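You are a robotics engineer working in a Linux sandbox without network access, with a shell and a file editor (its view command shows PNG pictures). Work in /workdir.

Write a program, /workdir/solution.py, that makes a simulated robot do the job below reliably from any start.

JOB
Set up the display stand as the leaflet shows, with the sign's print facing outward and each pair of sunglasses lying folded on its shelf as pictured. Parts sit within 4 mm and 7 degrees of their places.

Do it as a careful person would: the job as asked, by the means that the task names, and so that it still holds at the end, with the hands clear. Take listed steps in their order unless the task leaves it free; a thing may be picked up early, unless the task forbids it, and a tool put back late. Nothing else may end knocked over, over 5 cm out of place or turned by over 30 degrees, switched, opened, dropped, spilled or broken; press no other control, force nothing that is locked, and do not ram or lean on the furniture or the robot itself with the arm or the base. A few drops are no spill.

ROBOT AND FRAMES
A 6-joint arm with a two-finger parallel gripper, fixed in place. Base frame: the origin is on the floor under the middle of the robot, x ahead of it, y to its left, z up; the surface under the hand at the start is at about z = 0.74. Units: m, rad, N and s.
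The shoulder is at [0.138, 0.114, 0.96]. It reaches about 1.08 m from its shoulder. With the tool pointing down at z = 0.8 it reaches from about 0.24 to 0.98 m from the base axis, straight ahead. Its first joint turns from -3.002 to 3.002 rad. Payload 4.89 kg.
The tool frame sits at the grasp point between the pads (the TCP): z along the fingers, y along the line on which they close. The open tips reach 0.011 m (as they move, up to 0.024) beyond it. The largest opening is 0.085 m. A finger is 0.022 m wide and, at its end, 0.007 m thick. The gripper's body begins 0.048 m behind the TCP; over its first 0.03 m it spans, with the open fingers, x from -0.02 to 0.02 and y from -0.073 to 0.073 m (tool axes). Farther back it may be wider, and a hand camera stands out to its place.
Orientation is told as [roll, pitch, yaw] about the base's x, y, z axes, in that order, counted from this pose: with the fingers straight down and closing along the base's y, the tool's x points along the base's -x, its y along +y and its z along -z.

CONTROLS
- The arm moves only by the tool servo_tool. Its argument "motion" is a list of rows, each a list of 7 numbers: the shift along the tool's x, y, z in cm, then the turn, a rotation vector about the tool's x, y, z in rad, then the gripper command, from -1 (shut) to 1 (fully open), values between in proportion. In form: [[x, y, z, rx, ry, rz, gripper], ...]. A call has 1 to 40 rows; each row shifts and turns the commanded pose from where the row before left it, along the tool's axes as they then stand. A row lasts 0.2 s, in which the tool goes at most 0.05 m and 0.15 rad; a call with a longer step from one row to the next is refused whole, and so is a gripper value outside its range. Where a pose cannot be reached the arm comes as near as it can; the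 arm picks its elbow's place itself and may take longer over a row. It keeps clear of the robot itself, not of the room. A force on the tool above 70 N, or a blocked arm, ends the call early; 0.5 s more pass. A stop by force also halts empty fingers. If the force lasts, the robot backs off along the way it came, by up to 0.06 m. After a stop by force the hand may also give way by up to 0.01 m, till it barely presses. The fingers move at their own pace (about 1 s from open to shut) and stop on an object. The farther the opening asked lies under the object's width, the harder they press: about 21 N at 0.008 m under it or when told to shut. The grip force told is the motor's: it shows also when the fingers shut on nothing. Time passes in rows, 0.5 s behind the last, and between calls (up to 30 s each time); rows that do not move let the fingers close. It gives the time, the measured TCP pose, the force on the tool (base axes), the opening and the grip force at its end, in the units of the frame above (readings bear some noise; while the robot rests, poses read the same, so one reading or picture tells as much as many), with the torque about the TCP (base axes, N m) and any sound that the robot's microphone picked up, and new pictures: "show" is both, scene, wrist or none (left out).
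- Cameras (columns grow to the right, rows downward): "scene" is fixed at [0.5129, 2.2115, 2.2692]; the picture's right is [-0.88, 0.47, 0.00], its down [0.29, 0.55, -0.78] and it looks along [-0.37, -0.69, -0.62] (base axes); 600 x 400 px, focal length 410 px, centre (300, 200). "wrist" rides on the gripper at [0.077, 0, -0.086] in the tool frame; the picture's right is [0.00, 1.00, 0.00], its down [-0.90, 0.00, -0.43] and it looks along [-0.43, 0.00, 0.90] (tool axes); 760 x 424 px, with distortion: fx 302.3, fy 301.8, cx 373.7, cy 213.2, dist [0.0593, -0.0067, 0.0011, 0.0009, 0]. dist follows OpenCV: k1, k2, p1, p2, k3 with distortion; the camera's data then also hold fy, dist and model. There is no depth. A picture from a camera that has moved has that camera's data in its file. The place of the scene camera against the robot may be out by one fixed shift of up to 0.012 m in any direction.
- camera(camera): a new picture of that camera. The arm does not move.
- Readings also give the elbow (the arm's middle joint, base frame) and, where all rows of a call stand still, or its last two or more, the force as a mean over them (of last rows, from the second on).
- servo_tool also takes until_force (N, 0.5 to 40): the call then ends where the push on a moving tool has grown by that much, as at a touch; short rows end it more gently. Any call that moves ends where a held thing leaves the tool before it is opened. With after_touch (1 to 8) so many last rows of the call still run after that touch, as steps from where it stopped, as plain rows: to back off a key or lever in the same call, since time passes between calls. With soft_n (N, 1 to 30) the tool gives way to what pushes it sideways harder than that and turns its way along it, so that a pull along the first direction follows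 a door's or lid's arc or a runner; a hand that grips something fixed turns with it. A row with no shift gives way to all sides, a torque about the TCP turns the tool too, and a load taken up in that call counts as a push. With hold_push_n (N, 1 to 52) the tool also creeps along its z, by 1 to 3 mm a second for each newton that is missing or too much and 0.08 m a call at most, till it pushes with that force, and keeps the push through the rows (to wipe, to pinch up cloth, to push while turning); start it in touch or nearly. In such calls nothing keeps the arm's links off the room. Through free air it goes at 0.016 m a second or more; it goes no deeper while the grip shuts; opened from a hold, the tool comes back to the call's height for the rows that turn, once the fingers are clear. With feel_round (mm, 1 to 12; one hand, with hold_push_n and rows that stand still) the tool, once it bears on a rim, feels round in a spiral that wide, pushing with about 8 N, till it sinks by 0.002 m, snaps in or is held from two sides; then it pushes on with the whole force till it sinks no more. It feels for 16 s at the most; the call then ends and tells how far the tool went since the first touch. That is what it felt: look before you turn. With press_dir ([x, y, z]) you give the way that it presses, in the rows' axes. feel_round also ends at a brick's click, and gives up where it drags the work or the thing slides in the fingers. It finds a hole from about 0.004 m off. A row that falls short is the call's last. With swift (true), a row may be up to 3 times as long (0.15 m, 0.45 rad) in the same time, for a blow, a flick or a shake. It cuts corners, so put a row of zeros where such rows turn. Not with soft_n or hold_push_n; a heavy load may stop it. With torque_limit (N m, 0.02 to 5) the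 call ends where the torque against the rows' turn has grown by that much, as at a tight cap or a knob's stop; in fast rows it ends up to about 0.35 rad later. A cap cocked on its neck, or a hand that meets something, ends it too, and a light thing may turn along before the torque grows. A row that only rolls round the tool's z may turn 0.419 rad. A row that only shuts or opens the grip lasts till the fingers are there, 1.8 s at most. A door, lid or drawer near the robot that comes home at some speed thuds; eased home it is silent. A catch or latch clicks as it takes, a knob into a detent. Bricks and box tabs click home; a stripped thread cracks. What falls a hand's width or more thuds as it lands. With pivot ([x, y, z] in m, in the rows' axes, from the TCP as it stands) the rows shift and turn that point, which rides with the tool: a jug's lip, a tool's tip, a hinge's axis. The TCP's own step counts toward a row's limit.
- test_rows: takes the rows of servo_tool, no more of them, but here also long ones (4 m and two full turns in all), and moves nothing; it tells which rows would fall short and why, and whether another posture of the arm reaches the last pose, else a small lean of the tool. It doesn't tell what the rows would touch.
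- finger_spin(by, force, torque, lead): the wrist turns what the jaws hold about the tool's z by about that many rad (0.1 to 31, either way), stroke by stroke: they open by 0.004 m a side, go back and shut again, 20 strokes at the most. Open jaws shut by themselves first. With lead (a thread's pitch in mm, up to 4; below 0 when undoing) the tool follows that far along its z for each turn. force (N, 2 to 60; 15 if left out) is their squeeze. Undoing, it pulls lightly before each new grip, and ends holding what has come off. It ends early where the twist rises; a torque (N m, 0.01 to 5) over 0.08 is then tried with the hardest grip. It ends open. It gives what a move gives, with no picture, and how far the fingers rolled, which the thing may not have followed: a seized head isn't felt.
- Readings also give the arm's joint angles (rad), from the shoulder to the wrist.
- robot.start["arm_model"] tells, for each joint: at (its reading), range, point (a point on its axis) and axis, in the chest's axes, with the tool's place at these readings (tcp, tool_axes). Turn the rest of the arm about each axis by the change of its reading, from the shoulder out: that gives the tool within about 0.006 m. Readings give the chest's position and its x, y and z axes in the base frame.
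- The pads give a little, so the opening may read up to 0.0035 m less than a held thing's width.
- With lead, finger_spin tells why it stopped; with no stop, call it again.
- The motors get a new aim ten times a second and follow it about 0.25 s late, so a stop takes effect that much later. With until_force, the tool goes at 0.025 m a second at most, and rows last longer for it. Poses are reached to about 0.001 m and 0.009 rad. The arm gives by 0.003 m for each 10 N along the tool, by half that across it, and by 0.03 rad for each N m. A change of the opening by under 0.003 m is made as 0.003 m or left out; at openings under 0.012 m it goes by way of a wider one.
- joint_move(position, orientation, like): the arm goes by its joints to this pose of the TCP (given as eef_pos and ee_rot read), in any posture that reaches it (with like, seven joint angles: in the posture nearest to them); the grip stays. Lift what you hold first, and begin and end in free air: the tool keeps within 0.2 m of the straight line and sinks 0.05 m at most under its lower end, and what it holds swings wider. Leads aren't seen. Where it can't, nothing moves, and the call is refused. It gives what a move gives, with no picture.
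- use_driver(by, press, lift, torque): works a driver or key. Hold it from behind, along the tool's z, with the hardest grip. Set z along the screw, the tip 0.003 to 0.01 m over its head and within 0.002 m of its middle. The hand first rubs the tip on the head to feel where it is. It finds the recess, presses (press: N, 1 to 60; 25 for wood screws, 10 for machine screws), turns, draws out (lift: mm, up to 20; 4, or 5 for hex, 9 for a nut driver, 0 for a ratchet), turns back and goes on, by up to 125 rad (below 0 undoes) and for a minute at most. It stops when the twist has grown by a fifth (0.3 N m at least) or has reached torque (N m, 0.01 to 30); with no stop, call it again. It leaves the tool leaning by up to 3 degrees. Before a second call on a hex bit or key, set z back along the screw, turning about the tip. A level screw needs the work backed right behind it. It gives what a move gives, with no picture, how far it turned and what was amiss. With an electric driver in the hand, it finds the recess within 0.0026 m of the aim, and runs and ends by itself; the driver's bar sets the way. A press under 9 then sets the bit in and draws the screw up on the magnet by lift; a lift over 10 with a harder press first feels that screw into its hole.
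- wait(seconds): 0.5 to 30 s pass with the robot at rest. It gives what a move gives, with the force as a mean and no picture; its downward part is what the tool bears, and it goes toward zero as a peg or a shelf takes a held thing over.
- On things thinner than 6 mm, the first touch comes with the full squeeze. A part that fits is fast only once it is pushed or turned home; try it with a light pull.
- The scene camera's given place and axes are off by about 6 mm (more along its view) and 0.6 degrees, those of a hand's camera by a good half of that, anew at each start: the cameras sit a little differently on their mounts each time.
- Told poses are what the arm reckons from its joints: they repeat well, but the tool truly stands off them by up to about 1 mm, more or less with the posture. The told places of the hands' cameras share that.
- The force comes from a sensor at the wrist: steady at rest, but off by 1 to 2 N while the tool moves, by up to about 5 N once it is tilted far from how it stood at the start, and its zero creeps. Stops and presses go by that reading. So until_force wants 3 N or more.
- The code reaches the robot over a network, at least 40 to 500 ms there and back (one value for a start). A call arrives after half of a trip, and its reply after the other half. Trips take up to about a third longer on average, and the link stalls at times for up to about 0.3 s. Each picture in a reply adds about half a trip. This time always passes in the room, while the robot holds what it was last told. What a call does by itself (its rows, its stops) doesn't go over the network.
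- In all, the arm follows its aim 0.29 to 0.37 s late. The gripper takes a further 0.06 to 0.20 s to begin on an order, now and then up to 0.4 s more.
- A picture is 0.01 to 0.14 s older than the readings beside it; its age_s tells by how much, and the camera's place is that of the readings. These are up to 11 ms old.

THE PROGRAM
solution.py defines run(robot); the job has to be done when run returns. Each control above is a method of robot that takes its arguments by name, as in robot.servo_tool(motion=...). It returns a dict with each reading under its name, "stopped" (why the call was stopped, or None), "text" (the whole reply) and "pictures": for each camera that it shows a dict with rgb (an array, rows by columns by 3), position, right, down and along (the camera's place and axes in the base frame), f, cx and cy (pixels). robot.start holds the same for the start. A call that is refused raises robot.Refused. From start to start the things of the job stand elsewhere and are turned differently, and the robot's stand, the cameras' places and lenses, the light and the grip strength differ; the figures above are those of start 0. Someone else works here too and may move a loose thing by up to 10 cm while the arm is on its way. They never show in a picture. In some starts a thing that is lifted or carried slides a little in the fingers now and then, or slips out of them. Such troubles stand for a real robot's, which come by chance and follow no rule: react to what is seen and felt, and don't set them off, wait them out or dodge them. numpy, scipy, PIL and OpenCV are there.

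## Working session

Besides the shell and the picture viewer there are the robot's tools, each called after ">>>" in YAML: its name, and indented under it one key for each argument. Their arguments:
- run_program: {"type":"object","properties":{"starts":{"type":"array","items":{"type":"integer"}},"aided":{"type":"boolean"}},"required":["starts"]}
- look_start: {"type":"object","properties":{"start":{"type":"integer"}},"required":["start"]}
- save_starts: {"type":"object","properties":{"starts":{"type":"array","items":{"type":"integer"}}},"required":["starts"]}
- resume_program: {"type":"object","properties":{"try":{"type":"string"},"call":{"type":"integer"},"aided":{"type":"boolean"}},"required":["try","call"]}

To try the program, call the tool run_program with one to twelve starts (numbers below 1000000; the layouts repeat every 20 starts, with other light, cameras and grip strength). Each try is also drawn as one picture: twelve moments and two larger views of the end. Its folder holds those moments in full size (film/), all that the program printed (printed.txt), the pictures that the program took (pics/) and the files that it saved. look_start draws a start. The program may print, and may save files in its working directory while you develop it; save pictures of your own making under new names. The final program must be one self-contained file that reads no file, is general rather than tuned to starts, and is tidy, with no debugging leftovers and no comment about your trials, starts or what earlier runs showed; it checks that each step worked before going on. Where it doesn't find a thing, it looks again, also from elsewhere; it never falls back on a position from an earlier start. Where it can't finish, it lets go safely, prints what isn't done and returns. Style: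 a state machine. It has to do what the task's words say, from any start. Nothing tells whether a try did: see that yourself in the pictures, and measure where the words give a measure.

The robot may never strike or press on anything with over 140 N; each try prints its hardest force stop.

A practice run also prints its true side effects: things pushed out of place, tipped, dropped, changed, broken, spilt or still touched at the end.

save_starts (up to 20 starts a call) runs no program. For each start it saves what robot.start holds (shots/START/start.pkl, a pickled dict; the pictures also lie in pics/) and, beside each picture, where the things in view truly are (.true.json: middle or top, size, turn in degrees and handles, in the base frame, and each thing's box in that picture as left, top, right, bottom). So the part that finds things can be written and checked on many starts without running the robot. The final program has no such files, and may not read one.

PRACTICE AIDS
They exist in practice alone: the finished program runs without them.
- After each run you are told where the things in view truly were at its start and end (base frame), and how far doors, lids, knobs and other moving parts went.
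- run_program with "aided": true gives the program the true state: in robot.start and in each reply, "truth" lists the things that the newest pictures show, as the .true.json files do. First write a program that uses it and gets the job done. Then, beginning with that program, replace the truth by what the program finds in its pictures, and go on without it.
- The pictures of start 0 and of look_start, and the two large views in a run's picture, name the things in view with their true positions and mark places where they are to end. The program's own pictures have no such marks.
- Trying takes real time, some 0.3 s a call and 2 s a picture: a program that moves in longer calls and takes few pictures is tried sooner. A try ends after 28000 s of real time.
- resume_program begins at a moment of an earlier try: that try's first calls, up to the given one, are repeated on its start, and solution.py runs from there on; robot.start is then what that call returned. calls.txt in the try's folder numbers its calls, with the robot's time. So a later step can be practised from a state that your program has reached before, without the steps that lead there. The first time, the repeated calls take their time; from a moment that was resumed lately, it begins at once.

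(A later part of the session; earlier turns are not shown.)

```bash
cd /workdir && cat src/c_models.py
```

```text
# ---------------------------------------------------------------- the parts

TABLE = 0.74
TRAY_FLOOR = 0.745
BASE_TOP = 0.768


def spots(xs, ys, zs):
    """A grid of points, from millimetres."""
    return np.array([[x, y, z] for x in xs for y in ys for z in zs], float) * MM


def loop_edges(corners, step, hollow=False, shade=ANY):
    """The upper edge of a wall that runs anticlockwise through the corners (millimetres)."""
    corners = np.asarray(corners, float) * MM
    points, ways = [], []
    for a, b in zip(corners, np.roll(corners, -1, 0)):
        count = max(1, round(np.linalg.norm(b - a) / step))
        points += [a + (b - a) * (i + 0.5) / count for i in range(count)]
        ways += [unit(b - a)] * count
    return Edges(points, ways, UP, unit(np.cross(ways, UP)) * (-1 if hollow else 1), shade)


def rounded(corners):
    """A closed line with twice the corners, on a smooth curve through the given ones."""
    ahead, beyond, behind = (np.roll(corners, step, 0) for step in (-1, -2, 1))
    return np.stack([corners, (9 * (corners + ahead) - beyond - behind) / 16], 1).reshape(-1, 3)


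def oblong(x, y, z, length, width, radius=0):
    """Corners of a level oblong, which may be rounded."""
    corners = []
    for quarter, (i, j) in enumerate(((1, 1), (-1, 1), (-1, -1), (1, -1))):
        for angle in (np.linspace(0, 1, 4 if radius else 1) + quarter) * np.pi / 2:
            corners.append([x + i * (length / 2 - radius) + radius * np.cos(angle),
                            y + j * (width / 2 - radius) + radius * np.sin(angle), z])
    return corners


def box_edges(box, counts, shade=ANY, bevel=0.0):
    """The outline of a block, with so many points on each edge along x, y and z; its upright ends may be bevelled."""
    parts, size = [], box.high - box.low
    for axis, count in enumerate(counts):
        a, b = (axis + 1) % 3, (axis + 2) % 3
        for i in (-1, 1):
            for j in (-1, 1):
                points = np.tile((box.low + box.high) / 2, (count, 1))
                points[:, axis] += np.linspace(-1, 1, count) * max(size[axis] / 2 - 2 * MM, 0.5 * MM)
                points[:, [a, b]] += (size[[a, b]] - bevel * (axis != 2)) * [i / 2, j / 2]
                parts.append(Edges(points, np.eye(3)[axis], i * np.eye(3)[a], j * np.eye(3)[b], shade, True))
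    return sum(parts[1:], parts[0]).at(box.pose)


def bar(start, end, width, thickness):
    """A flat bar between two points (millimetres)."""
    way, length = unit(end - start), np.linalg.norm(end - start)
    across = unit(np.cross(UP, way))
    pose = frame(start * MM, np.stack([way, across, np.cross(way, across)], 1))
    return block((0, length), (-width / 2, width / 2), (-thickness / 2, thickness / 2)).at(pose)


class Grip:
    """A way to take a part: the tool's pose in the part's frame, and the openings before, on and after it.

    A grip on a fallen part does not lead to the seat: the part is set down on the table, at the roll with which it
    lands. With a pivot it lands on that far edge first, and is then laid over it like a page.
    """

    def __init__(self, tips, rot, openings, cost=0.0, lands=None, pivot=None):
        self.opening, self.width, self.release = np.array(openings) * MM
        self.pose = frame(np.array(tips) * MM - rot[:, 2] * tip_reach(self.width), rot)
        self.cost, self.lands, self.pivot = cost, lands, pivot

    def squared(self, hold):
        """A part's pose in the tool's frame after the pads have centred it and turned it flat against them."""
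        pitch = rotvec(hold[:3, :3] @ self.pose[:3, :3])[1]
        rot = turn(y=pitch) @ self.pose[:3, :3].T
        return frame(carry(hold, self.pose[:3, 3]) * [1, 0, 1] - rot @ self.pose[:3, 3], rot)

    def landing(self, rest, hold):
        """The tool's poses that leave the part in this rest. Over a pivot, the part swivels between the pads."""
        if self.pivot is None:
            return [rest @ inverse(hold)]
        edge = carry(rest, np.array(self.pivot) * MM)
        axis, raised = unit(np.cross(rest[:3, 3] - edge, UP)), edge[2] - TABLE
        pinch, steep, poses = [-8 * MM, 0, tip_reach(self.width) - 3 * MM], 72 * DEG, []
        for angle in np.linspace(steep, raised / abs(self.pivot[0] * MM) + 3 * DEG, 9):
            tool = shifted(swung(rest, edge, axis * angle), -UP * raised) @ inverse(hold)
            swivel = tool[:3, 1] * np.sign(tool[:3, 1] @ axis) * 1.4 * (steep - angle)
            poses.append(swung(tool, carry(tool, pinch), swivel))
        return poses


def from_above(count):
    return [turn(z=2 * np.pi * i / count) @ FINGERS_DOWN for i in range(count)]


def aslant(corner, up, side, tilt=50):
    """Fingertips and axes of a hand that leans to one side, camera uppermost, with its pads' lowest corner there."""
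    sine, cosine = np.sin(tilt * DEG), np.cos(tilt * DEG)
    x, z = np.array([[sine, -cosine], [-cosine, -sine]]) @ [up, side]
    return np.add(corner, 11 * x), np.stack([x, np.cross(z, x), z], 1)


class Fall:
    """A way in which a part may come to lie, rolled about its x. Without grips it has to be tipped over.

    Screens are the boxes with which the part hides its own edges.
    """

    play = (4, 4, 3, 7, 4, 7)

    def __init__(self, roll, marks, edges, grips=(), screens=()):
        self.lean = turn(x=roll * DEG)
        self.marks, self.edges, self.grips, self.screens = marks, edges, grips, screens


class Part:
    """A thing on the table. Its frame lies in its middle, with z up as it stands in the display.

    It rides with its holder, which is the hand, the base, or None while it lies loose. Twins counts the turns about
    z that leave it the same, and depth is how far it sinks into its seat. Marks are the cues to search for, and
    rests the poses in which it is laid out. Play is how far a loose one may lie off the pose found, along,
    across and up, and slack how far a held one may lie off its grip, in the tool's axes (millimetres and degrees).
    Proof is the share of its edges that a close picture has to confirm.
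    """

    twins = 1
    depth = 0
    proof = 0.6
    lean = np.eye(3)
    play = (4, 4, 2, 0, 0, 8)
    slack = (0.6, 0.5, 0.6, 0.5, 0.6, 0.6)
    falls = screens = ()
    support = tray = holder = local = last = None

    @property
    def pose(self):
        return self.local if self.holder is None else self.holder.pose @ self.local

    def put(self, pose, holder=None):
        """Notes where the part is; None if that is not known."""
        self.holder, self.local = holder, pose if holder is None else inverse(holder.pose) @ pose
        self.last = self.last if pose is None else pose

    def solids(self):
        return [] if self.local is None else [box.at(self.pose) for box in self.boxes]

    def heights(self, pose):
        """The heights of its lowest and highest corners in this pose."""
        corners = np.concatenate([carry(pose, box.corners()) for box in self.boxes])
        return corners[:, 2].min(), corners[:, 2].max()

    def alike(self, pose):
        """The poses in which the part looks as it does in this one."""
        return [pose @ frame(rot=turn(z=2 * np.pi * i / self.twins)) for i in range(self.twins)]

    def way(self, pose):
        """The marks, edges, play and grips for this pose: the part's own while it is upright, else a fall's."""
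        return max([self, *self.falls], key=lambda way: pose[2, :3] @ way.lean[2])

    def lying(self, floor, span, step, lean=np.eye(3)):
        """Its poses on a floor, at some lean and turned about the vertical in steps (degrees)."""
        height = floor - self.heights(frame(rot=lean))[0]
        return [frame(UP * height, turn(z=angle * DEG) @ lean) for angle in np.arange(0, span, step)]

    def corrected(self, pose, views):
        """The pose, with what the outline alone leaves open."""
        return pose


class Base(Part):
    name = "base"
    HOLES = {"short": (-56, -50), "medium": (56, 4), "tall": (-56, 58)}
    SLOT = (66, -62)
    TOP = 14

    def __init__(self):
        self.boxes = [block((-110, 110), (-90, 90), (-14, 14))]
        self.edges = loop_edges(oblong(0, 0, self.TOP, 219.5, 179.5, 12), 12 * MM)
        self.edges += loop_edges(oblong(*self.SLOT, self.TOP, 71.5, 6.2), 6 * MM, True, BRIGHTER)
        for hole in self.HOLES.values():
            self.edges += loop_edges(oblong(*hole, self.TOP, 13, 13), 4 * MM, True, BRIGHTER)
        around = np.concatenate([spots((-122, 122), range(-75, 76, 30), [-6]),
                                 spots(range(-90, 91, 30), (-102, 102), [-6])])
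        holes = np.concatenate([spots([x], [y], [self.TOP]) for x, y in self.HOLES.values()]
                               + [spots((40, 66, 92), [self.SLOT[1]], [self.TOP])])
        self.marks = [("walnut", spots((-100, -70, -30, 10, 40, 70, 100), (-80, -30, 25, 80), [self.TOP])),
                      ("not walnut", around), ("dark", holes)]
        self.rests = self.lying(TABLE, 360, 4)


class Leaflet(Part):
    """The leaflet is a tent card; its frame lies in the middle of the front's lower edge."""

    name = "leaflet"

    def __init__(self):
        lean = frame(rot=turn(x=-26.8 * DEG))
        self.boxes = [block((-212, 212), (-2, 30), (0, 297)).at(lean), block((-212, 212), (110, 200), (0, 240))]
        rows = [*range(0, 100, 9), 297]
        self.strips = [block((-212, 212), (0, 2), span).at(lean) for span in zip(rows, rows[1:])]
        self.edges = loop_edges(oblong(0, 148.5, 0, 420, 297), 12 * MM, shade=BRIGHTER).at(lean @ frame(rot=turn(x=np.pi / 2)))
        margin = np.concatenate([spots(range(-200, 201, 40), [0], [8]), spots((-202, 202), [0], range(30, 151, 30))])
        self.marks = [("white", carry(lean, margin)), ("not white", spots(range(-200, 201, 40), [-12], [0])),
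                      ("not white", carry(lean, spots((-224, 224), [0], range(0, 121, 30))))]
        self.rests = [frame(UP * TABLE, turn(z=angle * DEG)) for angle in range(0, 360, 3)]


class Tray(Part):
    """Its frame lies on the table under its middle; fittings are the blocks that stand in it."""

    def __init__(self, fittings):
        self.edges = box_edges(block((-125, 125), (-135, 135), (0, 11)), (25, 27, 0), YELLOWER)
        rims = [block((121 * side, 125 * side), (-135, 135), (0, 11)) for side in (1, -1)]
        rims += [block((-125, 125), (131 * side, 135 * side), (0, 11)) for side in (1, -1)]
        self.boxes = [block((-125, 125), (-135, 135), (0, 5))] + rims + fittings


class PostTray(Tray):
    name = "post tray"
    HOLDERS = {"short": (-95, -83), "medium": (-95, 0), "tall": (-95, 83)}

    def __init__(self):
        holders = [block((x - 12, x + 12), (y - 12, y + 12), (5, 23)) for x, y in self.HOLDERS.values()]
        rails = [block((x - 3, x + 3), (y - 15, y + 15), (5, 20)) for x in (-25, 85) for y in (-83, 0, 83)]
        super().__init__(holders + rails)


class SampleTray(Tray):
    name = "sample tray"
    HOLDER = (95, 0)

    def __init__(self):
        super().__init__([block((87, 103), (-40, 40), (5, 19))])


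class Post(Part):
    twins = 4
    depth = 20 * MM
    proof = 0.45

    def __init__(self, base, tray, size, length):
        self.name, self.support, self.tray, self.top = size + " post", base, tray, length / 2
        top = self.top
        self.place = frame(np.array([*base.HOLES[size], base.TOP + top]) * MM - UP * self.depth)
        self.home = frame(np.array([*tray.HOLDERS[size], 5 + top]) * MM)
        self.boxes = [block((-6, 6), (-6, 6), (-top, top))]
        self.edges = box_edges(self.boxes[0], (6, 6, 8 + length // 20), YELLOWER, 0.7 * MM)
        self.marks = [("yellow", spots([0], [0], np.linspace(24 - top, top - 3, 6))),
                      ("yellow", spots([0], [0], (top - 11, top - 3))),
                      ("not yellow", spots([0], [0], (top + 18, top + 26))),
                      ("not yellow", spots((-14, 14), (-14, 14), (top - 4, 24 - top)))]
        self.rests = self.lying(TRAY_FLOOR, 90, 30)
        openings = 44, 12, 34
        self.grips = [Grip((0, 0, max(top - 33, 27 - top)), rot, openings) for rot in from_above(4)]
        marks = [("yellow", spots([0], [3], np.linspace(3 - top, top - 3, 8))),
                 ("yellow", spots([0], [3], (4 - top, top - 4))),
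                 ("not yellow", spots([0], [0], (-top - 10, top + 10))),
                 ("not yellow", spots((-16, 16), [0], (5 - top, 0, top - 5)))]
        grips = [Grip(*aslant((0, y, z * end), (0, 1, 0), UP * end, tilt), (opening, 12, 34), cost + more, roll)
                 for end, upright in ((1, 0), (-1, 180))
                 for y, opening, more in ((-4, 34, 0), (-4, 22, 0.5), (-1, 34, 1), (-1, 22, 1.5))
                 for z, tilt, cost, roll in ((0, 50, 0, upright), (top / 2, 50, 1, upright),
                                             (0, 0, 5, 90), (top - 4, 0, 6, 90))]
        self.falls = [Fall(90, marks, box_edges(self.boxes[0], (4, 4, 8 + length // 10), YELLOWER), grips)]

    def seat(self):
        return self.support.pose @ self.place

    def corrected(self, pose, views):
        """The pose, turned as its holder is while it stands in the tray."""
        if self.tray.pose is None or gap(pose, self.tray.pose @ self.home)[0] > 3 * MM:
            return pose
        return frame(pose[:3, 3], self.tray.pose[:3, :3])


class Sign(Part):
    """The print is on the upper half of the face towards -y."""

    name = "sign"
    depth = 20 * MM
    slack = (0.8, 0.5, 0.6, 0.5, 1, 1.5)

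    def __init__(self, base, tray):
        self.support, self.tray = base, tray
        self.place = frame(np.array([*base.SLOT, base.TOP + 31]) * MM - UP * self.depth)
        self.home = frame(np.array([*tray.HOLDER, 36]) * MM, turn(z=np.pi / 2))
        self.boxes = [block((-35, 35), (-2.5, 2.5), (-31, 31))]
        self.edges = box_edges(self.boxes[0], (14, 2, 14), DARKER)
        face = spots((-28, -14, 0, 14, 28), [0], (-10, 2, 14, 26))
        self.marks = [("black", face), ("black", face), ("not black", spots((-47, 47), [0], (-10, 10, 28))),
                      ("not black", spots((-25, 0, 25), (-30, 30), (-10, 28)))]
        self.rests = self.lying(TRAY_FLOOR, 180, 7.5)
        openings = 85, 70, 82
        self.grips = [Grip((0, 0, 1), turn(z=side * np.pi / 2) @ FINGERS_DOWN, openings, cost)
                      for side, cost in ((1, 0), (-1, 1))]
        around = np.concatenate([spots((-42, 42), [0], (-24, 0, 24)), spots((-28, 0, 28), [0], (-38, 38))])
        marks = [("black", spots((-30, -15, 0, 15, 30), [0], (-26, -13, 0, 13, 26))), ("not black", around)]
        self.falls = [Fall(180, [(cue, -points) for cue, points in self.marks], self.edges,
                           [Grip(*aslant((0, -9, 9), -UP, (0, -1, 0)), openings, 0, -90)])]
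        for side in (-1, 1):
            up, roll = np.array([0, side, 0]), 90 * side
            grips = [Grip(*aslant(-2 * up + UP * z * end, up, UP * end), (78, 70, 82), cost + abs(z) / 15, lands)
                     for end, cost, lands in ((1, 0, 0), (-1, 3 * (side < 0), 180)) for z in (0, 15)]
            grips += [Grip(*aslant(-2 * up + along * offset, up, along, 0), (width + 8, width, width + 12), 5, roll)
                      for along, width in ((UP, 70), (-UP, 70), (np.eye(3)[0], 62), (-np.eye(3)[0], 62))
                      for offset in (-10, 11, 32)]
            self.falls.append(Fall(roll, marks, box_edges(self.boxes[0], (14, 2, 14)), grips))

    def seat(self):
        return self.support.pose @ self.place

    def corrected(self, pose, views):
        """The pose, or that half turn of it which has the print where the views show fine bright lines."""
        poses = [pose @ frame(rot=np.diag(signs)) for signs in ((1, 1, 1), (-1, -1, 1), (-1, 1, -1), (1, -1, -1))]
        votes = [0.05 * way[2, 2] + 0.02 * (way is poses[0]) for way in poses]
        for number, way in enumerate(poses):
            lines = [carry(way, spots(range(-26, 27, 2), [-2.5], rows)) for rows in ((19, 17, 15), (-4, -6, -8))]
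            for view in views:
                seen = view.sees(lines[0], view.load) & view.sees(lines[1], view.load)
                if unit(view.eye - way[:3, 3]) @ way[:3, 1] < -0.2 and seen.mean() > 0.3:
                    ink, blank = (view.sample(view.cue("print"), view.project(line[seen])[None]).mean()
                                  for line in lines)
                    votes[number] += np.clip(ink - blank - 0.2, -0.2, 0.4)
        return poses[int(np.argmax(votes))]


class Shelf(Part):
    twins = 2
    depth = 14 * MM
    play = (4, 4, 3, 5, 3, 8)

    def __init__(self, post):
        self.name, self.support = "shelf for the " + post.name, post
        self.boxes = [block((-79, 79), (-24, 24), (4, 11)), block((-9, 9), (-9, 9), (-11, 4))]
        self.edges = outline = box_edges(self.boxes[0], (18, 9, 1), BRIGHTER)
        for end in (1, -1):
            rim_foot = spots([77 * end], np.linspace(-19, 19, 12), [7.8])
            self.edges += Edges(rim_foot, (0, 1, 0), (-end, 0, -0.6), -UP, DARKER)
        self.mouth = loop_edges(oblong(0, 0, 11, 12.6, 12.6), 3 * MM, True, BRIGHTER).at(frame(rot=turn(x=np.pi)))
        self.marks = [("white", spots((-70, -45, -15, 15, 45, 70), (-16, 0, 16), [11])),
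                      ("not white", spots((-88, 88), (-16, 0, 16), [11])),
                      ("not white", spots(range(-70, 71, 28), (-33, 33), [11]))]
        self.rests = self.lying(TRAY_FLOOR, 180, 4)
        self.grips = [Grip((x, 0, z), rot, (opening, 48, 62), abs(x) / 30 + cost)
                      for rot in from_above(2) for x in (0, -20, 20, -40, 40)
                      for z, opening, cost in ((-3, 66, 0), (-3, 57, 0.3), (2, 56, 0.8), (5.5, 56, 1.1))]
        self.grips += [Grip(*aslant((x * end, 0, z), UP, (end, 0, 0), tilt), (opening, 48, 62), 4 + tilt / 50, 0)
                       for end in (1, -1) for z, opening in ((0, 62), (3, 55))
                       for x, tilt in ((74, 0), (-52, 0), (66, 25), (30, 25), (-30, 25), (66, 50), (30, 50), (-30, 50))]
        grips = [Grip(*aslant((x * end, 0, 10), -UP, (end, 0, 0), tilt), (opening, 48, 66), cost, roll, pivot)
                 for end in (1, -1) for opening in (62, 56)
                 for x, tilt, cost, roll, pivot in ((58, 50, 0, 0, (-79 * end, 0, 4)), (45, 0, 5, 180, None),
                                                    (-23, 0, 5, 180, None))]
        self.falls = [Fall(45, self.marks, outline), Fall(-45, self.marks, outline),
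                      Fall(180, self.marks, outline + self.mouth, grips)]

    def seat(self):
        post = self.support
        return frame(carry(post.pose, UP * (post.top - 4) * MM), post.support.pose[:3, :3])

    def corrected(self, pose, views):
        """The pose, or the plate turned over in its place, by whether the socket's mouth shows on top."""
        down, up = sorted((pose, pose @ frame(UP * 15 * MM, turn(x=np.pi))), key=lambda way: way[2, 2])
        hits = [trace.hits() for trace in (Trace(view, self.mouth, down, (), 5) for view in views) if trace.count]
        if sum(map(len, hits)) < 12:
            return pose
        return down if np.concatenate(hits).mean() > 0.4 else up


class Glasses(Part):
    """Folded, lenses up, the brow towards +y. A model is the outline of one lens, the height of the middle over the
    floor with lenses up and with lenses down, and the bend and the width of an arm."""

    SLIM = ([[63.0, 1.0, 0.4], [63.4, 9.1, 2.8], [57.9, 16.0, 5.8], [45.8, 18.2, 7.4], [36.0, 18.3, 8.6],
             [26.7, 17.1, 8.4], [16.8, 14.4, 8.0], [10.3, 8.5, 6.2], [10.7, 1.0, 3.9], [13.8, -5.5, 2.0],
             [17.9, -11.9, -0.1], [25.4, -17.1, -2.2], [36.0, -18.1, -3.0], [46.9, -17.5, -3.8],
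             [58.0, -14.6, -4.2], [62.3, -6.8, -2.2]], 18, 4.6, (31, 9.5), 5.5)
    BOLD = ([[59.5, 1.0, 2.3], [60.2, 8.2, 4.2], [56.3, 14.5, 6.9], [45.1, 16.3, 9.3], [36.0, 16.5, 10.6],
             [27.3, 15.9, 10.8], [17.8, 13.9, 10.7], [9.9, 8.6, 8.9], [9.2, 1.0, 6.6], [12.4, -5.9, 4.2],
             [16.4, -13.0, 2.0], [24.3, -18.7, -0.2], [36.0, -18.9, -0.3], [47.6, -18.5, -2.2],
             [55.8, -13.2, -1.6], [58.2, -5.6, 0.5]], 20, 6.5, (35, 6.5), 8)
    SHADES = {"yellow": (0.55, 0.35, -0.75, 0), "teal": (-0.8, 0.45, 0.45, 0), "pink": (0.85, -0.5, -0.05, 0)}
    FORWARD = 4.4
    RAKE = 19
    play = (4, 4, 3, 4, 3, 8)
    slack = (1.5, 1.5, 1.5, 3, 3, 2)

    def __init__(self, shelf, colour, model):
        lens, self.below, front, bend, width = model
        self.name, self.support, shade = colour + " sunglasses", shelf, self.SHADES[colour]
        self.boxes = [block((-72, 72), (-20, 20), (-self.below, -5.5)),
                      block((-72, 72), (-21, 21), (-3, front)).at(frame(rot=turn(x=self.RAKE * DEG)))]
        lens = rounded(np.array(lens))
        left, right = (loop_edges(outline, 10 * MM, True, shade) for outline in (lens, (lens * [-1, 1, 1])[::-1]))
        self.edges = lenses = left + right
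        rim = (lenses.points - lenses.others * 1.5 * MM)[::4]
        self.marks = [(colour, np.concatenate([rim, spots((-68, 68), [13], [0]), spots([0], [7], [8])])),
                      ("dark", (lenses.points + lenses.others * 7 * MM)[::4]),
                      ("not " + colour, spots((-36, 36), [0], [4]))]
        self.rests = self.lying(TRAY_FLOOR, 360, 5)
        self.grips = [Grip((x, 0, z - self.below), rot, (60, 41, 56), float(x * rot[0, 0] < 0) + cost)
                      for x in (-36, 36) for rot in from_above(2) for z, cost in ((7, 0), (15, 4))]
        self.grips += [Grip(*aslant((x * end, 0, 7 - self.below), UP, (end, 0, 0), tilt), (opening, 41, 56), 5, 0)
                       for end in (1, -1) for opening in (56, 49)
                       for x, tilt in ((47, 0), (-25, 0), (40, 25), (-32, 25), (34, 50))]

        backs = Edges(lenses.points - UP * 3 * MM, lenses.ways, -UP, lenses.others, shade)
        arms = []
        for side, height in ((1, 1), (-1, 6)):
            corners = np.array([[69, 15, 9 + height / 3], [-bend[0], bend[1], height], [-66, -11, 2]])
            corners = corners * [side, 1, 1] - UP * self.below
            arms += [bar(start, end, width, 3) for start, end in zip(corners, corners[1:])]
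        edges = sum((box_edges(arm, (round(arm.high[0] / 0.008), 0, 0), shade) for arm in arms), lenses + backs)
        along = np.concatenate([carry(arm.pose, np.linspace(0, arm.high * [1, 0, 0], 4)) for arm in arms])
        around = np.concatenate([spots((-84, 84), [0], [-5]), spots((-45, 0, 45), (-30, 30), (-26, 16))])
        marks = [(colour, along), (colour, rim), ("not " + colour, around)]
        prone = 180 - self.RAKE
        up = turn(x=prone * DEG)[2]
        grips = [Grip(*aslant(up * (1 - front) + (x * end, 0, 0), up, (end, 0, 0), tilt), (opening, 43, 60), *rest)
                 for end in (1, -1) for opening, more in ((58, 0), (50, 1))
                 for x, tilt, *rest in ((45, 50, more, 0, (-72 * end, 0, -12)), (47, 0, 5 + more, prone),
                                        (-25, 0, 5 + more, prone))]
        self.falls = [Fall(prone, marks, backs, grips, [arm.grown(1.5 * MM) for arm in arms])]
        for roll, side in ((65, 1), (-97, -1)):
            up = side * turn(x=self.RAKE * DEG)[:, 1]
            tips = (np.array([x, 0, front - 3]) + 10 * up for x in (47, -25))
            grips = [Grip(*aslant(tip * [end, 1, 1], up, (end, 0, 0), 0), (20, 4, 24), 5, roll)
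                     for tip in tips for end in (1, -1)]
            self.falls.append(Fall(roll, marks, edges, grips))

    def seat(self):
        level = frame(self.support.pose[:3, 3], self.support.seat()[:3, :3])
        return level @ frame(np.array([0, -self.FORWARD, 8 + self.below]) * MM)
```

```bash
cd /workdir && cat src/d_arm.py; sed -n 1,300p src/e_job.py
```

```text
# ---------------------------------------------------------------- the arm

SHOULDER = np.array([0.06, 0.0, 0.96])
PAN_LIMIT = -1.84
WRIST_RANGE = 2.95
FULL_STRETCH = 0.8


def wrist(pose):
    """The first joint's angle at a tool pose, and the middles of the wrist's joints, from the forearm on."""
    last = carry(pose, -UP * 0.242)
    pan = heading(last - SHOULDER) - np.arcsin(min(1.0, 0.134 / np.hypot(*(last - SHOULDER)[:2])))
    side = np.array([-np.sin(pan), np.cos(pan), 0])
    middle = last - 0.1 * unit(np.cross(pose[:3, 2], side))
    return pan, np.array([middle - 0.134 * side, middle, last])


def posture(pose):
    """The first and the last joint's angle at a tool pose, and how far upper arm and forearm stretch for it."""
    pan, (first, middle, last) = wrist(pose)
    link = last - middle
    return pan, np.arctan2(pose[:3, 1] @ link, -pose[:3, 0] @ link), np.linalg.norm(first - SHOULDER)


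def tool_angles(pose):
    """Roll, pitch and yaw of a tool pose, the yaw counted on the side that the wrist can reach."""
    angles = Rotation.from_matrix(pose[:3, :3] @ FINGERS_DOWN).as_euler("xyz")
    pan, twist, _ = posture(pose)
    angles[2] = pan - twist + wrap(angles[2] - pan + twist)
    return angles


def between(start, end, shares):
    """Tool poses at these shares of the straight way from one pose to another."""
    first, last = tool_angles(start), tool_angles(end)
    return [frame(start[:3, 3] + (end - start)[:3, 3] * share,
                  Rotation.from_euler("xyz", first + (last - first) * share).as_matrix() @ FINGERS_DOWN)
            for share in shares]


def viewpoint(target, distance, yaw, tilt):
    """The tool pose from which the camera looks at a point, tilted so far from straight down."""
    rot = turn(z=yaw) @ turn(y=25.4 * DEG - tilt) @ FINGERS_DOWN
    return frame(target - rot @ carry(CAMERA_MOUNT, UP * distance), rot)


class Arm:
    """Moves the tool. Rows add up on the commanded pose, which the rounded readings only scatter about."""

    def __init__(self, robot):
        self.robot, self.reading = robot, robot.start
        self.camera = Camera()
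        self.command = 1.0
        self.aim, self.samples = self.pose, 1
        self.keep_within([], [np.zeros(2)], 2.0)

    @property
    def pose(self):
        return tool_pose(self.reading)

    @property
    def opening(self):
        return min(self.reading["grip_width"], MAX_OPENING)

    @property
    def weight(self):
        return -self.reading["ft_force"][2]

    def keep_within(self, places, middles, radius):
        """Takes it that walls may stand anywhere outside these places and the circles round these middles."""
        angles = np.arange(0, 360, 15) * DEG
        circle = radius * np.stack([np.cos(angles), np.sin(angles)], 1)
        self.walls = ConvexHull(np.concatenate([*places, *(middle + circle for middle in middles)])).equations

    def confined(self, pose):
        """The pose, drawn away from the robot's body, from the walls and from full stretch as far as needed."""
        for _ in range(6):
            pan, _, stretch = posture(pose)
            points = np.concatenate([wrist(pose)[1], carry(pose, [[0, 0, 0], [0.04, 0, -0.1]])])
            depths = (points[:, :2] @ self.walls[:, :2].T + self.walls[:, 2]).max(0) + 0.1
            if pan > PAN_LIMIT and stretch < FULL_STRETCH and depths.max() < 0:
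                break
            pose = shifted(pose, -max(0.0, depths.max()) * np.array([*self.walls[depths.argmax(), :2], 0]))
            pose = shifted(pose, -max(0.0, stretch - FULL_STRETCH) * unit(pose[:3, 3] * [1, 1, 0]))
            pose = swung(pose, SHOULDER, UP * max(0.0, PAN_LIMIT - pan))
        return pose

    def send(self, rows, **options):
        """Runs rows of shifts (m) and turns; tells whether they ran to their end."""
        for first in range(0, len(rows), 40):
            some = np.array(rows[first:first + 40], float)
            motion = [[*(row[:3] * 100).tolist(), *row[3:].tolist(), self.command] for row in some]
            self.reading = self.robot.servo_tool(motion=motion, **options)
            for row in some:
                self.aim = self.aim @ frame(row[:3], turn(*row[3:]))
            done = not self.reading["stopped"] and "out of reach" not in self.reading["text"]
            distance, angle = gap(self.aim, self.pose)
            if not done or distance > 3 * MM or angle > 1.2 * DEG:
                self.aim, self.samples = self.pose, 1
            elif some.any():
                self.samples = min(self.samples + 1, 4)
                off = inverse(self.aim) @ self.pose
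                self.aim = self.aim @ frame(off[:3, 3] / self.samples, turn(*rotvec(off[:3, :3]) / self.samples))
            if not done:
                return False
        return True

    def move(self, *poses, speed=0.2, **options):
        """Goes through the poses in straight lines, easing in and out of each."""
        rows, here = [], self.aim
        for pose in poses:
            eighths = between(here, pose, np.linspace(0, 1, 9))
            distance, angle = 8 * np.max([gap(a, b) for a, b in zip(eighths, eighths[1:])], 0)
            steps = max(distance / (0.2 * speed), angle / 0.14)
            pace = np.ones(max(1, int(np.ceil(steps))))
            if steps > 1 and speed > 0.05:
                pace = np.concatenate([[0.3, 0.7], pace[1:], [0.7, 0.3]])
            for ahead in map(self.confined, between(here, pose, np.cumsum(pace) / pace.sum())):
                count = int(np.max(np.divide(gap(here, ahead), (0.046, 0.145)))) + 1
                for there in between(here, ahead, np.arange(1, count + 1) / count):
                    step = inverse(here) @ there
                    rows.append([*step[:3, 3], *rotvec(step[:3, :3])])
                    here = there
        return self.send(rows, **options)

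    def rise(self, height, speed=0.1, **options):
        return self.move(shifted(self.aim, UP * height), speed=speed, **options)

    def set_opening(self, width):
        command = float(np.clip(2 * width / MAX_OPENING - 1, -1, 1))
        if command != self.command:
            self.command = command
            self.send([np.zeros(6)])

    def look(self, load):
        self.send([np.zeros(6)], show="wrist")
        return View(self.camera, self.reading, load)
# ---------------------------------------------------------------- the job

class Hand:
    """The room that the hand takes at some opening, as points in the tool's frame."""

    def __init__(self, opening):
        self.fingers = np.concatenate([box.skin(5 * MM) for box in finger_boxes(opening)])
        self.body = np.concatenate([box.skin(12 * MM) for box in BODY_BOXES])


def clearance(points, solids):
    """How far the points keep from the solids and the table."""
    near = [box for box in solids if box.distance(points[::1 + len(points) // 300]).min() < 0.08]
    return min([points[:, 2].min() - TABLE] + [box.distance(points).min() for box in near])


class Job:
    """The state machine: each state is a method that gives the next one."""

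    def __init__(self, robot):
        self.arm = Arm(robot)
        self.base, self.leaflet = Base(), Leaflet()
        self.trays = [PostTray(), SampleTray()]
        self.posts = [Post(self.base, self.trays[0], size, length)
                      for size, length in (("short", 50), ("medium", 85), ("tall", 120))]
        self.sign = Sign(self.base, self.trays[1])
        self.shelves = [Shelf(post) for post in self.posts]
        self.glasses = [Glasses(shelf, colour, model) for shelf, colour, model in zip(
            self.shelves, ("yellow", "teal", "pink"), (Glasses.SLIM, Glasses.BOLD, Glasses.SLIM))]
        self.parts = self.posts + [self.sign] + self.shelves + self.glasses
        self.part = self.grip = self.twin = self.hold = self.unladen = self.clearings = None
        self.views, self.snags = [], []
        self.tries, self.hands = {}, {}

    def run(self):
        state = self.find_base
        while state:
            try:
                state = state()
            except self.arm.robot.Refused:
                state = self.give_up if self.may_try("refused", 1) else None

    # ------------------------------------------------------------ book-keeping

    def may_try(self, step, limit):
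        """Counts a try of a step for the present part, and tells whether it is within the limit."""
        key = step, self.part
        self.tries[key] = self.tries.get(key, 0) + 1
        return self.tries[key] <= limit

    def hand(self, opening):
        key = round(opening / MM)
        if key not in self.hands:
            self.hands[key] = Hand(key * MM)
        return self.hands[key]

    def solids(self, *but):
        things = [self.base, self.leaflet] + self.trays + self.parts
        return [box for thing in things if thing not in but for box in thing.solids()]

    def columns(self, *but):
        """What is in the way of something that comes down from above."""
        return [box.column() for box in self.solids(self.leaflet, *but)] + self.leaflet.solids()

    def mounted(self):
        return [part for part in self.parts if part.holder is self.base]

    def held(self):
        return next((part for part in self.parts if part.holder is self.arm), None)

    def load(self):
        """The held part's boxes in the tool's frame."""
        part = self.held()
        return [box.at(part.local) for box in part.boxes] if part else []

    def holding(self):
        over = self.arm.opening - self.grip.width
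        return -3.5 * MM < over < 2.5 * MM

    def goal(self):
        return self.part.alike(self.part.seat())[self.twin]

    def seated(self, part, slack=1.0):
        """Whether a part lies in its place."""
        if part.pose is None or part.support is not self.base and part.support.holder is not self.base:
            return False
        gaps = [gap(part.pose, seat) for seat in part.alike(part.seat())]
        return any(distance < 3 * MM * slack and angle < 5 * DEG * slack for distance, angle in gaps)

    # ------------------------------------------------------------ planning and moving

    def bulk(self):
        """Points all over the hand and its load, in the tool's frame."""
        hand = self.hand(self.arm.opening)
        load = [box.grown(5 * MM).skin(6 * MM) for box in self.load()]
        return np.concatenate([hand.fingers[::3], hand.body] + load)

    def travel(self, target, speed=0.2):
        """Goes to a pose, up and over whatever is in the way."""
        start, points, solids = self.arm.aim, self.bulk(), self.solids(self.held())
        height = max(start[2, 3], target[2, 3])
        while True:
            rise, over = (shifted(pose, UP * (height - pose[2, 3])) for pose in (start, target))
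            swept = [carry(self.arm.confined(pose), points) for pose in between(rise, over, np.linspace(0, 1, 14))]
            room = min(min(clearance(some, solids), some[:, 2].min() - BASE_TOP) for some in swept)
            if height > 1.15 or room > 0.012:
                break
            height += 0.01
        corners = [pose for pose in (rise, over) if min(gap(pose, start)[0], gap(pose, target)[0]) > 2 * MM]
        return self.arm.move(*corners, target, speed=speed)

    def cost(self, pose, opening, columns):
        """How awkward it is to come straight down to a tool pose; from 20 on it cannot be done."""
        hand, twist, lean = self.hand(opening), posture(pose)[1], np.pi - slant(pose)
        if (abs(twist) > WRIST_RANGE - 0.5 * lean or lean > 68 * DEG or self.arm.confined(pose) is not pose
                or clearance(wrist(pose)[1], columns) < 0.06):
            return 100.0
        room = min(clearance(carry(pose, hand.fingers), columns), clearance(carry(pose, hand.body), columns) - 4 * MM)
        return np.interp(room / MM, (-20, -2.5, 0, 5), (60, 20, 3, 0)) + 0.2 * abs(twist)

    def plan(self, part, pose):
        """The cost of the best grip on a part in this pose, that grip, and the seat's twin that goes with it."""
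        around, beside = self.columns(part) + self.snags, self.columns(part, part.support)
        best = np.inf, None, 0
        for grip in part.way(pose).grips:
            pick = grip.cost + (self.cost(pose @ grip.pose, grip.opening, around) if grip.cost < best[0] else np.inf)
            for twin, seat in enumerate(part.alike(part.seat())):
                if pick < best[0]:
                    place = self.cost(seat @ grip.pose, grip.release, beside) if grip.lands is None else 0
                    best = (pick + place, grip, twin) if pick + place < best[0] else best
        return best

    def way_out(self):
        """The shortest level shift that brings the held part out from under whatever hangs over it."""
        load = np.concatenate([box.grown(-MM).skin(6 * MM) for box in self.part.solids()])
        fingers = carry(self.arm.pose, self.hand(self.arm.opening).fingers)
        solids = self.solids(self.part, self.leaflet)
        over = [box.column() for box in solids if box.corners()[:, 2].min() > load[:, 2].mean()]
        ways = [turn(z=angle * DEG)[:, 0] for angle in range(0, 360, 15)]
        for distance in np.arange(0, 0.15, 0.008):
            ways = [way for way in ways if not distance or clearance(fingers + way * distance, solids) > 0
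                    and clearance(load + way * distance, solids) > min(0.0, clearance(load, solids)) - MM]
            for way in ways:
                if clearance(load + way * distance, over) > (3 * MM if distance else 0):
                    return way * distance
        return np.zeros(3)

    def plan_landing(self):
        """A rest for the held part on a bare patch of the table, where it is easy to leave and to take again."""
        part, grip, solids = self.part, self.grip, self.columns(self.part)
        places, room = self.clearings
        room = np.min([room] + [box.distance(places) for box in solids], 0)
        far = np.maximum(np.abs(np.linalg.norm(places[:, :2], axis=1) - 0.6) - 0.14, 0)
        far += 0.6 * np.maximum(np.abs(heading(places.T)) - 65 * DEG, 0)
        flaws = 100 * (0.12 - np.minimum(room, 0.12)) + 50 * far + 3 * np.linalg.norm(places - part.pose[:3, 3], axis=1)
        best, choice = np.inf, None
        for _ in range(4):
            place, flaw = places[flaws.argmin()], flaws.min()
            flaws[np.linalg.norm(places - place, axis=1) < 0.08] += 100
            for rest in part.lying(TABLE, 360, 20, turn(x=(grip.lands or 0) * DEG)):
                rest = shifted(rest, place * [1, 1, 0])
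                cost = flaw + max(self.cost(pose, grip.release, solids) for pose in grip.landing(rest, part.local)[::4])
                if cost < best:
                    best, choice = min((best, choice), (cost + self.plan(part, rest)[0], rest), key=lambda c: c[0])
        return choice

    def set_down(self):
        """Leaves the held part on a bare patch of the table."""
        arm, part = self.arm, self.part
        rest = self.plan_landing()
        path = self.grip.landing(rest, part.local)
        note("landing", part, extra=(np.round(rest[:3, 3], 3), self.grip.lands, len(path)))
        self.travel(shifted(path[0], UP * 0.035), speed=0.15)
        if self.holding():
            arm.move(shifted(path[0], -UP * 0.015), speed=0.012, until_force=3.5)
            note("landed", part, extra=(np.round((arm.pose - path[0])[2, 3] / MM, 1), arm.reading["ft_force"]))
        if self.holding() and len(path) > 1:
            offsets = np.linspace(arm.pose[2, 3] - path[0][2, 3], 0, len(path))
            arm.move(*[shifted(pose, UP * up) for pose, up in zip(path, offsets)][1:], speed=0.025, until_force=15)
            note("laid", part, extra=arm.reading["text"])
        part.put(part.pose if not self.holding() else rest)
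        arm.set_opening(self.grip.release)
        arm.rise(0.05, speed=0.05)

    # ------------------------------------------------------------ looking

    def look(self):
        return self.arm.look(self.load())

    def view_from(self, pose):
        """A picture from this pose, or from as near it as the hand has room and reach."""
        points, solids = self.bulk(), self.solids(self.held())
        pose = self.arm.confined(pose)
        while clearance(carry(pose, points), solids) < 8 * MM and pose[2, 3] < 1.15:
            pose = self.arm.confined(shifted(pose, UP * 0.01))
        self.travel(pose)
        return self.look()

    def overlook(self, side, radius):
        """A picture from high over a place on the table."""
        return self.view_from(viewpoint(turn(z=side) @ [radius, 0, TABLE], 0.49, side, 15 * DEG))

    def sweep(self):
        """Pictures of the table on both sides of the base."""
        sides = heading(self.base.pose[:3, 3]) + np.linspace(-40, 40, 7) * DEG
        return [self.overlook(side, radius) for side, radius in zip(sides, (0.68, 0.57) * 4)]

    def look_round(self, spot, distance=0.32):
        """Pictures of one place from four sides."""
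        return [self.view_from(viewpoint(spot, distance, heading(spot) + yaw * DEG, tilt * DEG))
                for yaw, tilt in ((80, 22), (0, 25), (0, 0), (-80, 22))]

    def refit(self, part, views, leeway, pose=None, **options):
        """Fits a part; others may hide its edges, and so may the block that a post or the sign stands in."""
        pose, held = part.pose if pose is None else pose, part.holder is self.arm
        blocks = [box.grown(1.5 * MM) for box in self.solids(part, self.base, self.leaflet, self.held(), *self.trays)]
        if part.tray and not held and slant(pose) < 20 * DEG:
            foot = np.array([*pose[:2, 3], TRAY_FLOOR])
            if part.tray.pose is None or min(box.distance(foot) for box in self.base.solids() + part.tray.solids()) < MM:
                blocks.append(Box([-0.06, -0.06, 0], [0.06, 0.06, BASE_TOP + MM], frame(foot * [1, 1, 0])))
        way = part if held else part.way(pose)
        return fit_pose(way.edges, pose, views, leeway, blocks, way.screens, held=held, **options)

    def refit_loose(self, part, views, pose=None, share=1.0):
        """Fits a loose part with a share of its play; it is taken to lie flat unless it plainly leans."""
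        pose = part.pose if pose is None else pose
        way = part.way(pose)
        leans = pose[2, :3] @ way.lean[2] < np.cos(3 * DEG)
        play = np.maximum(way.play, leans * np.array([0, 0, 3, 5, 5, 0])) * share
        fit = self.refit(part, views, play, pose, axes=pose[:3, :3] @ way.lean.T)
        lean = np.cross(fit.pose[:3, :3] @ way.lean[2], UP)
        if 0.01 * DEG < np.linalg.norm(lean) < 3 * DEG:
            fit = self.refit(part, views, play * (0.5, 0.5, 0.5, 0, 0, 0.5), swung(fit.pose, fit.pose[:3, 3], lean))
        fit.pose = min(part.alike(part.corrected(fit.pose, views)), key=lambda twin: gap(pose, twin)[1])
        return fit

    def refit_held(self, view):
        """Finds how the part lies between the fingers; it is taken to have slid only where the picture says so.

        A post shows too few ends for that, so its slide is left to the touch on the base.
        """
        part, tool = self.part, self.arm.pose
        options = {"axes": tool[:3, :3], "about": carry(tool, UP * 5 * MM)}
        fit = self.refit(part, [view], part.slack, tool @ self.hold, **options)
        note("held", part, fit, tool, old=tool @ self.hold)
        if fit.quality < 0.8 and part not in self.posts:
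            slim = part is self.sign
            starts = [shifted(tool @ frame(rot=turn(y=pitch * DEG)) @ self.hold, -UP * drop * MM)
                      for drop in (0, 10, 20) for pitch in ((0,) if slim else (0, -10, 10, -20, 20))]
            leeway = np.maximum(part.slack, (0, 0, 5, 0, 0, 0) if slim else (3, 0, 5, 0, 6, 0))
            slid = max((self.refit(part, [view], leeway, pose, **options) for pose in starts), key=lambda f: f.quality)
            note("  wide", part, slid, tool, old=tool @ self.hold)
            if slid.quality > max(fit.quality + 0.15, 0.7):
                fit, self.hold = slid, inverse(tool) @ slid.pose
        if fit.quality > 0.5:
            part.put(fit.pose, self.arm)
        return fit.quality > part.proof - 0.1

    def refit_stand(self, views, pose=None, leeway=(3, 3, 0.3, 0, 0, 2)):
        """Fits the base together with what is mounted on it."""
        base, mounted = self.base, self.mounted()
        edges = sum((part.edges.at(part.local) for part in mounted), base.edges)
        own = [box.at(part.local) for part in mounted for box in part.boxes[:1 if part in self.glasses else None]]
        own = [box.grown(-0.7 * MM) for box in own + base.boxes]
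        blocks = [box.grown(2 * MM) for box in self.solids(base, self.leaflet, self.held(), *self.trays, *mounted)]
        for edges in (edges, base.edges):
            fit = fit_pose(edges, base.pose if pose is None else pose, views, leeway, blocks, own)
            note("stand", base, fit)
            if fit.quality > (0.5 if gap(fit.pose, base.pose)[0] < 2 * MM else 0.65):
                base.put(fit.pose)
                return True
        return False

    def locate_stand(self, views):
        """Fits the stand where it was, or else where these views show it."""
        if self.refit_stand(views):
            return True
        marks = self.base.marks + [(part.marks[0][0], carry(part.local, part.marks[0][1])) for part in self.mounted()]
        places = Chart(views, self.base.pose[:3, 3], 0.2, 4 * MM).search(marks, self.base.rests, 4)
        return any(self.refit_stand(views, pose, (6, 6, 0.5, 0, 0, 4)) for _, pose in places)

    def locate_tray(self, tray, views):
        """Fits a tray where it was, or else round a part that stands in it."""
        fit = Fit(None) if tray.pose is None else self.refit(tray, views, (2, 2, 0.3, 0, 0, 1))
        for part in self.parts:
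            doubted = fit.quality < 0.6 and (tray.pose is None or fit.shown > 0.3)
            if doubted and part.tray is tray and part.holder is None and part.pose is not None:
                place = part.pose[:3, 3] * [1, 1, 0] + UP * (TABLE + part.home[2, 3])
                poses = [frame(place, turn(z=angle * DEG)) @ inverse(part.home) for angle in range(0, 360, 10)]
                fit = max((self.refit(tray, views[:7], (2, 2, 0.3, 0, 0, 3), pose, about=place) for pose in poses),
                          key=lambda fit: fit.quality * min(fit.shown, 0.5))
                note("found", tray, fit)
        if fit.quality >= 0.6 and fit.shown > 0.15:
            tray.put(fit.pose)

    def guesses(self, part):
        """How a loose part may lie, in rounds from likely to odd: as laid out, flat on something, leaning."""
        yield [(part, part.rests, (1.2, 1.2, 0.2, 0, 0, 1))]
        floors = [TABLE + 3 * MM, TRAY_FLOOR + 12 * MM, BASE_TOP]
        floors += [shelf.heights(shelf.pose)[1] for shelf in self.shelves if shelf.holder is self.base]
```

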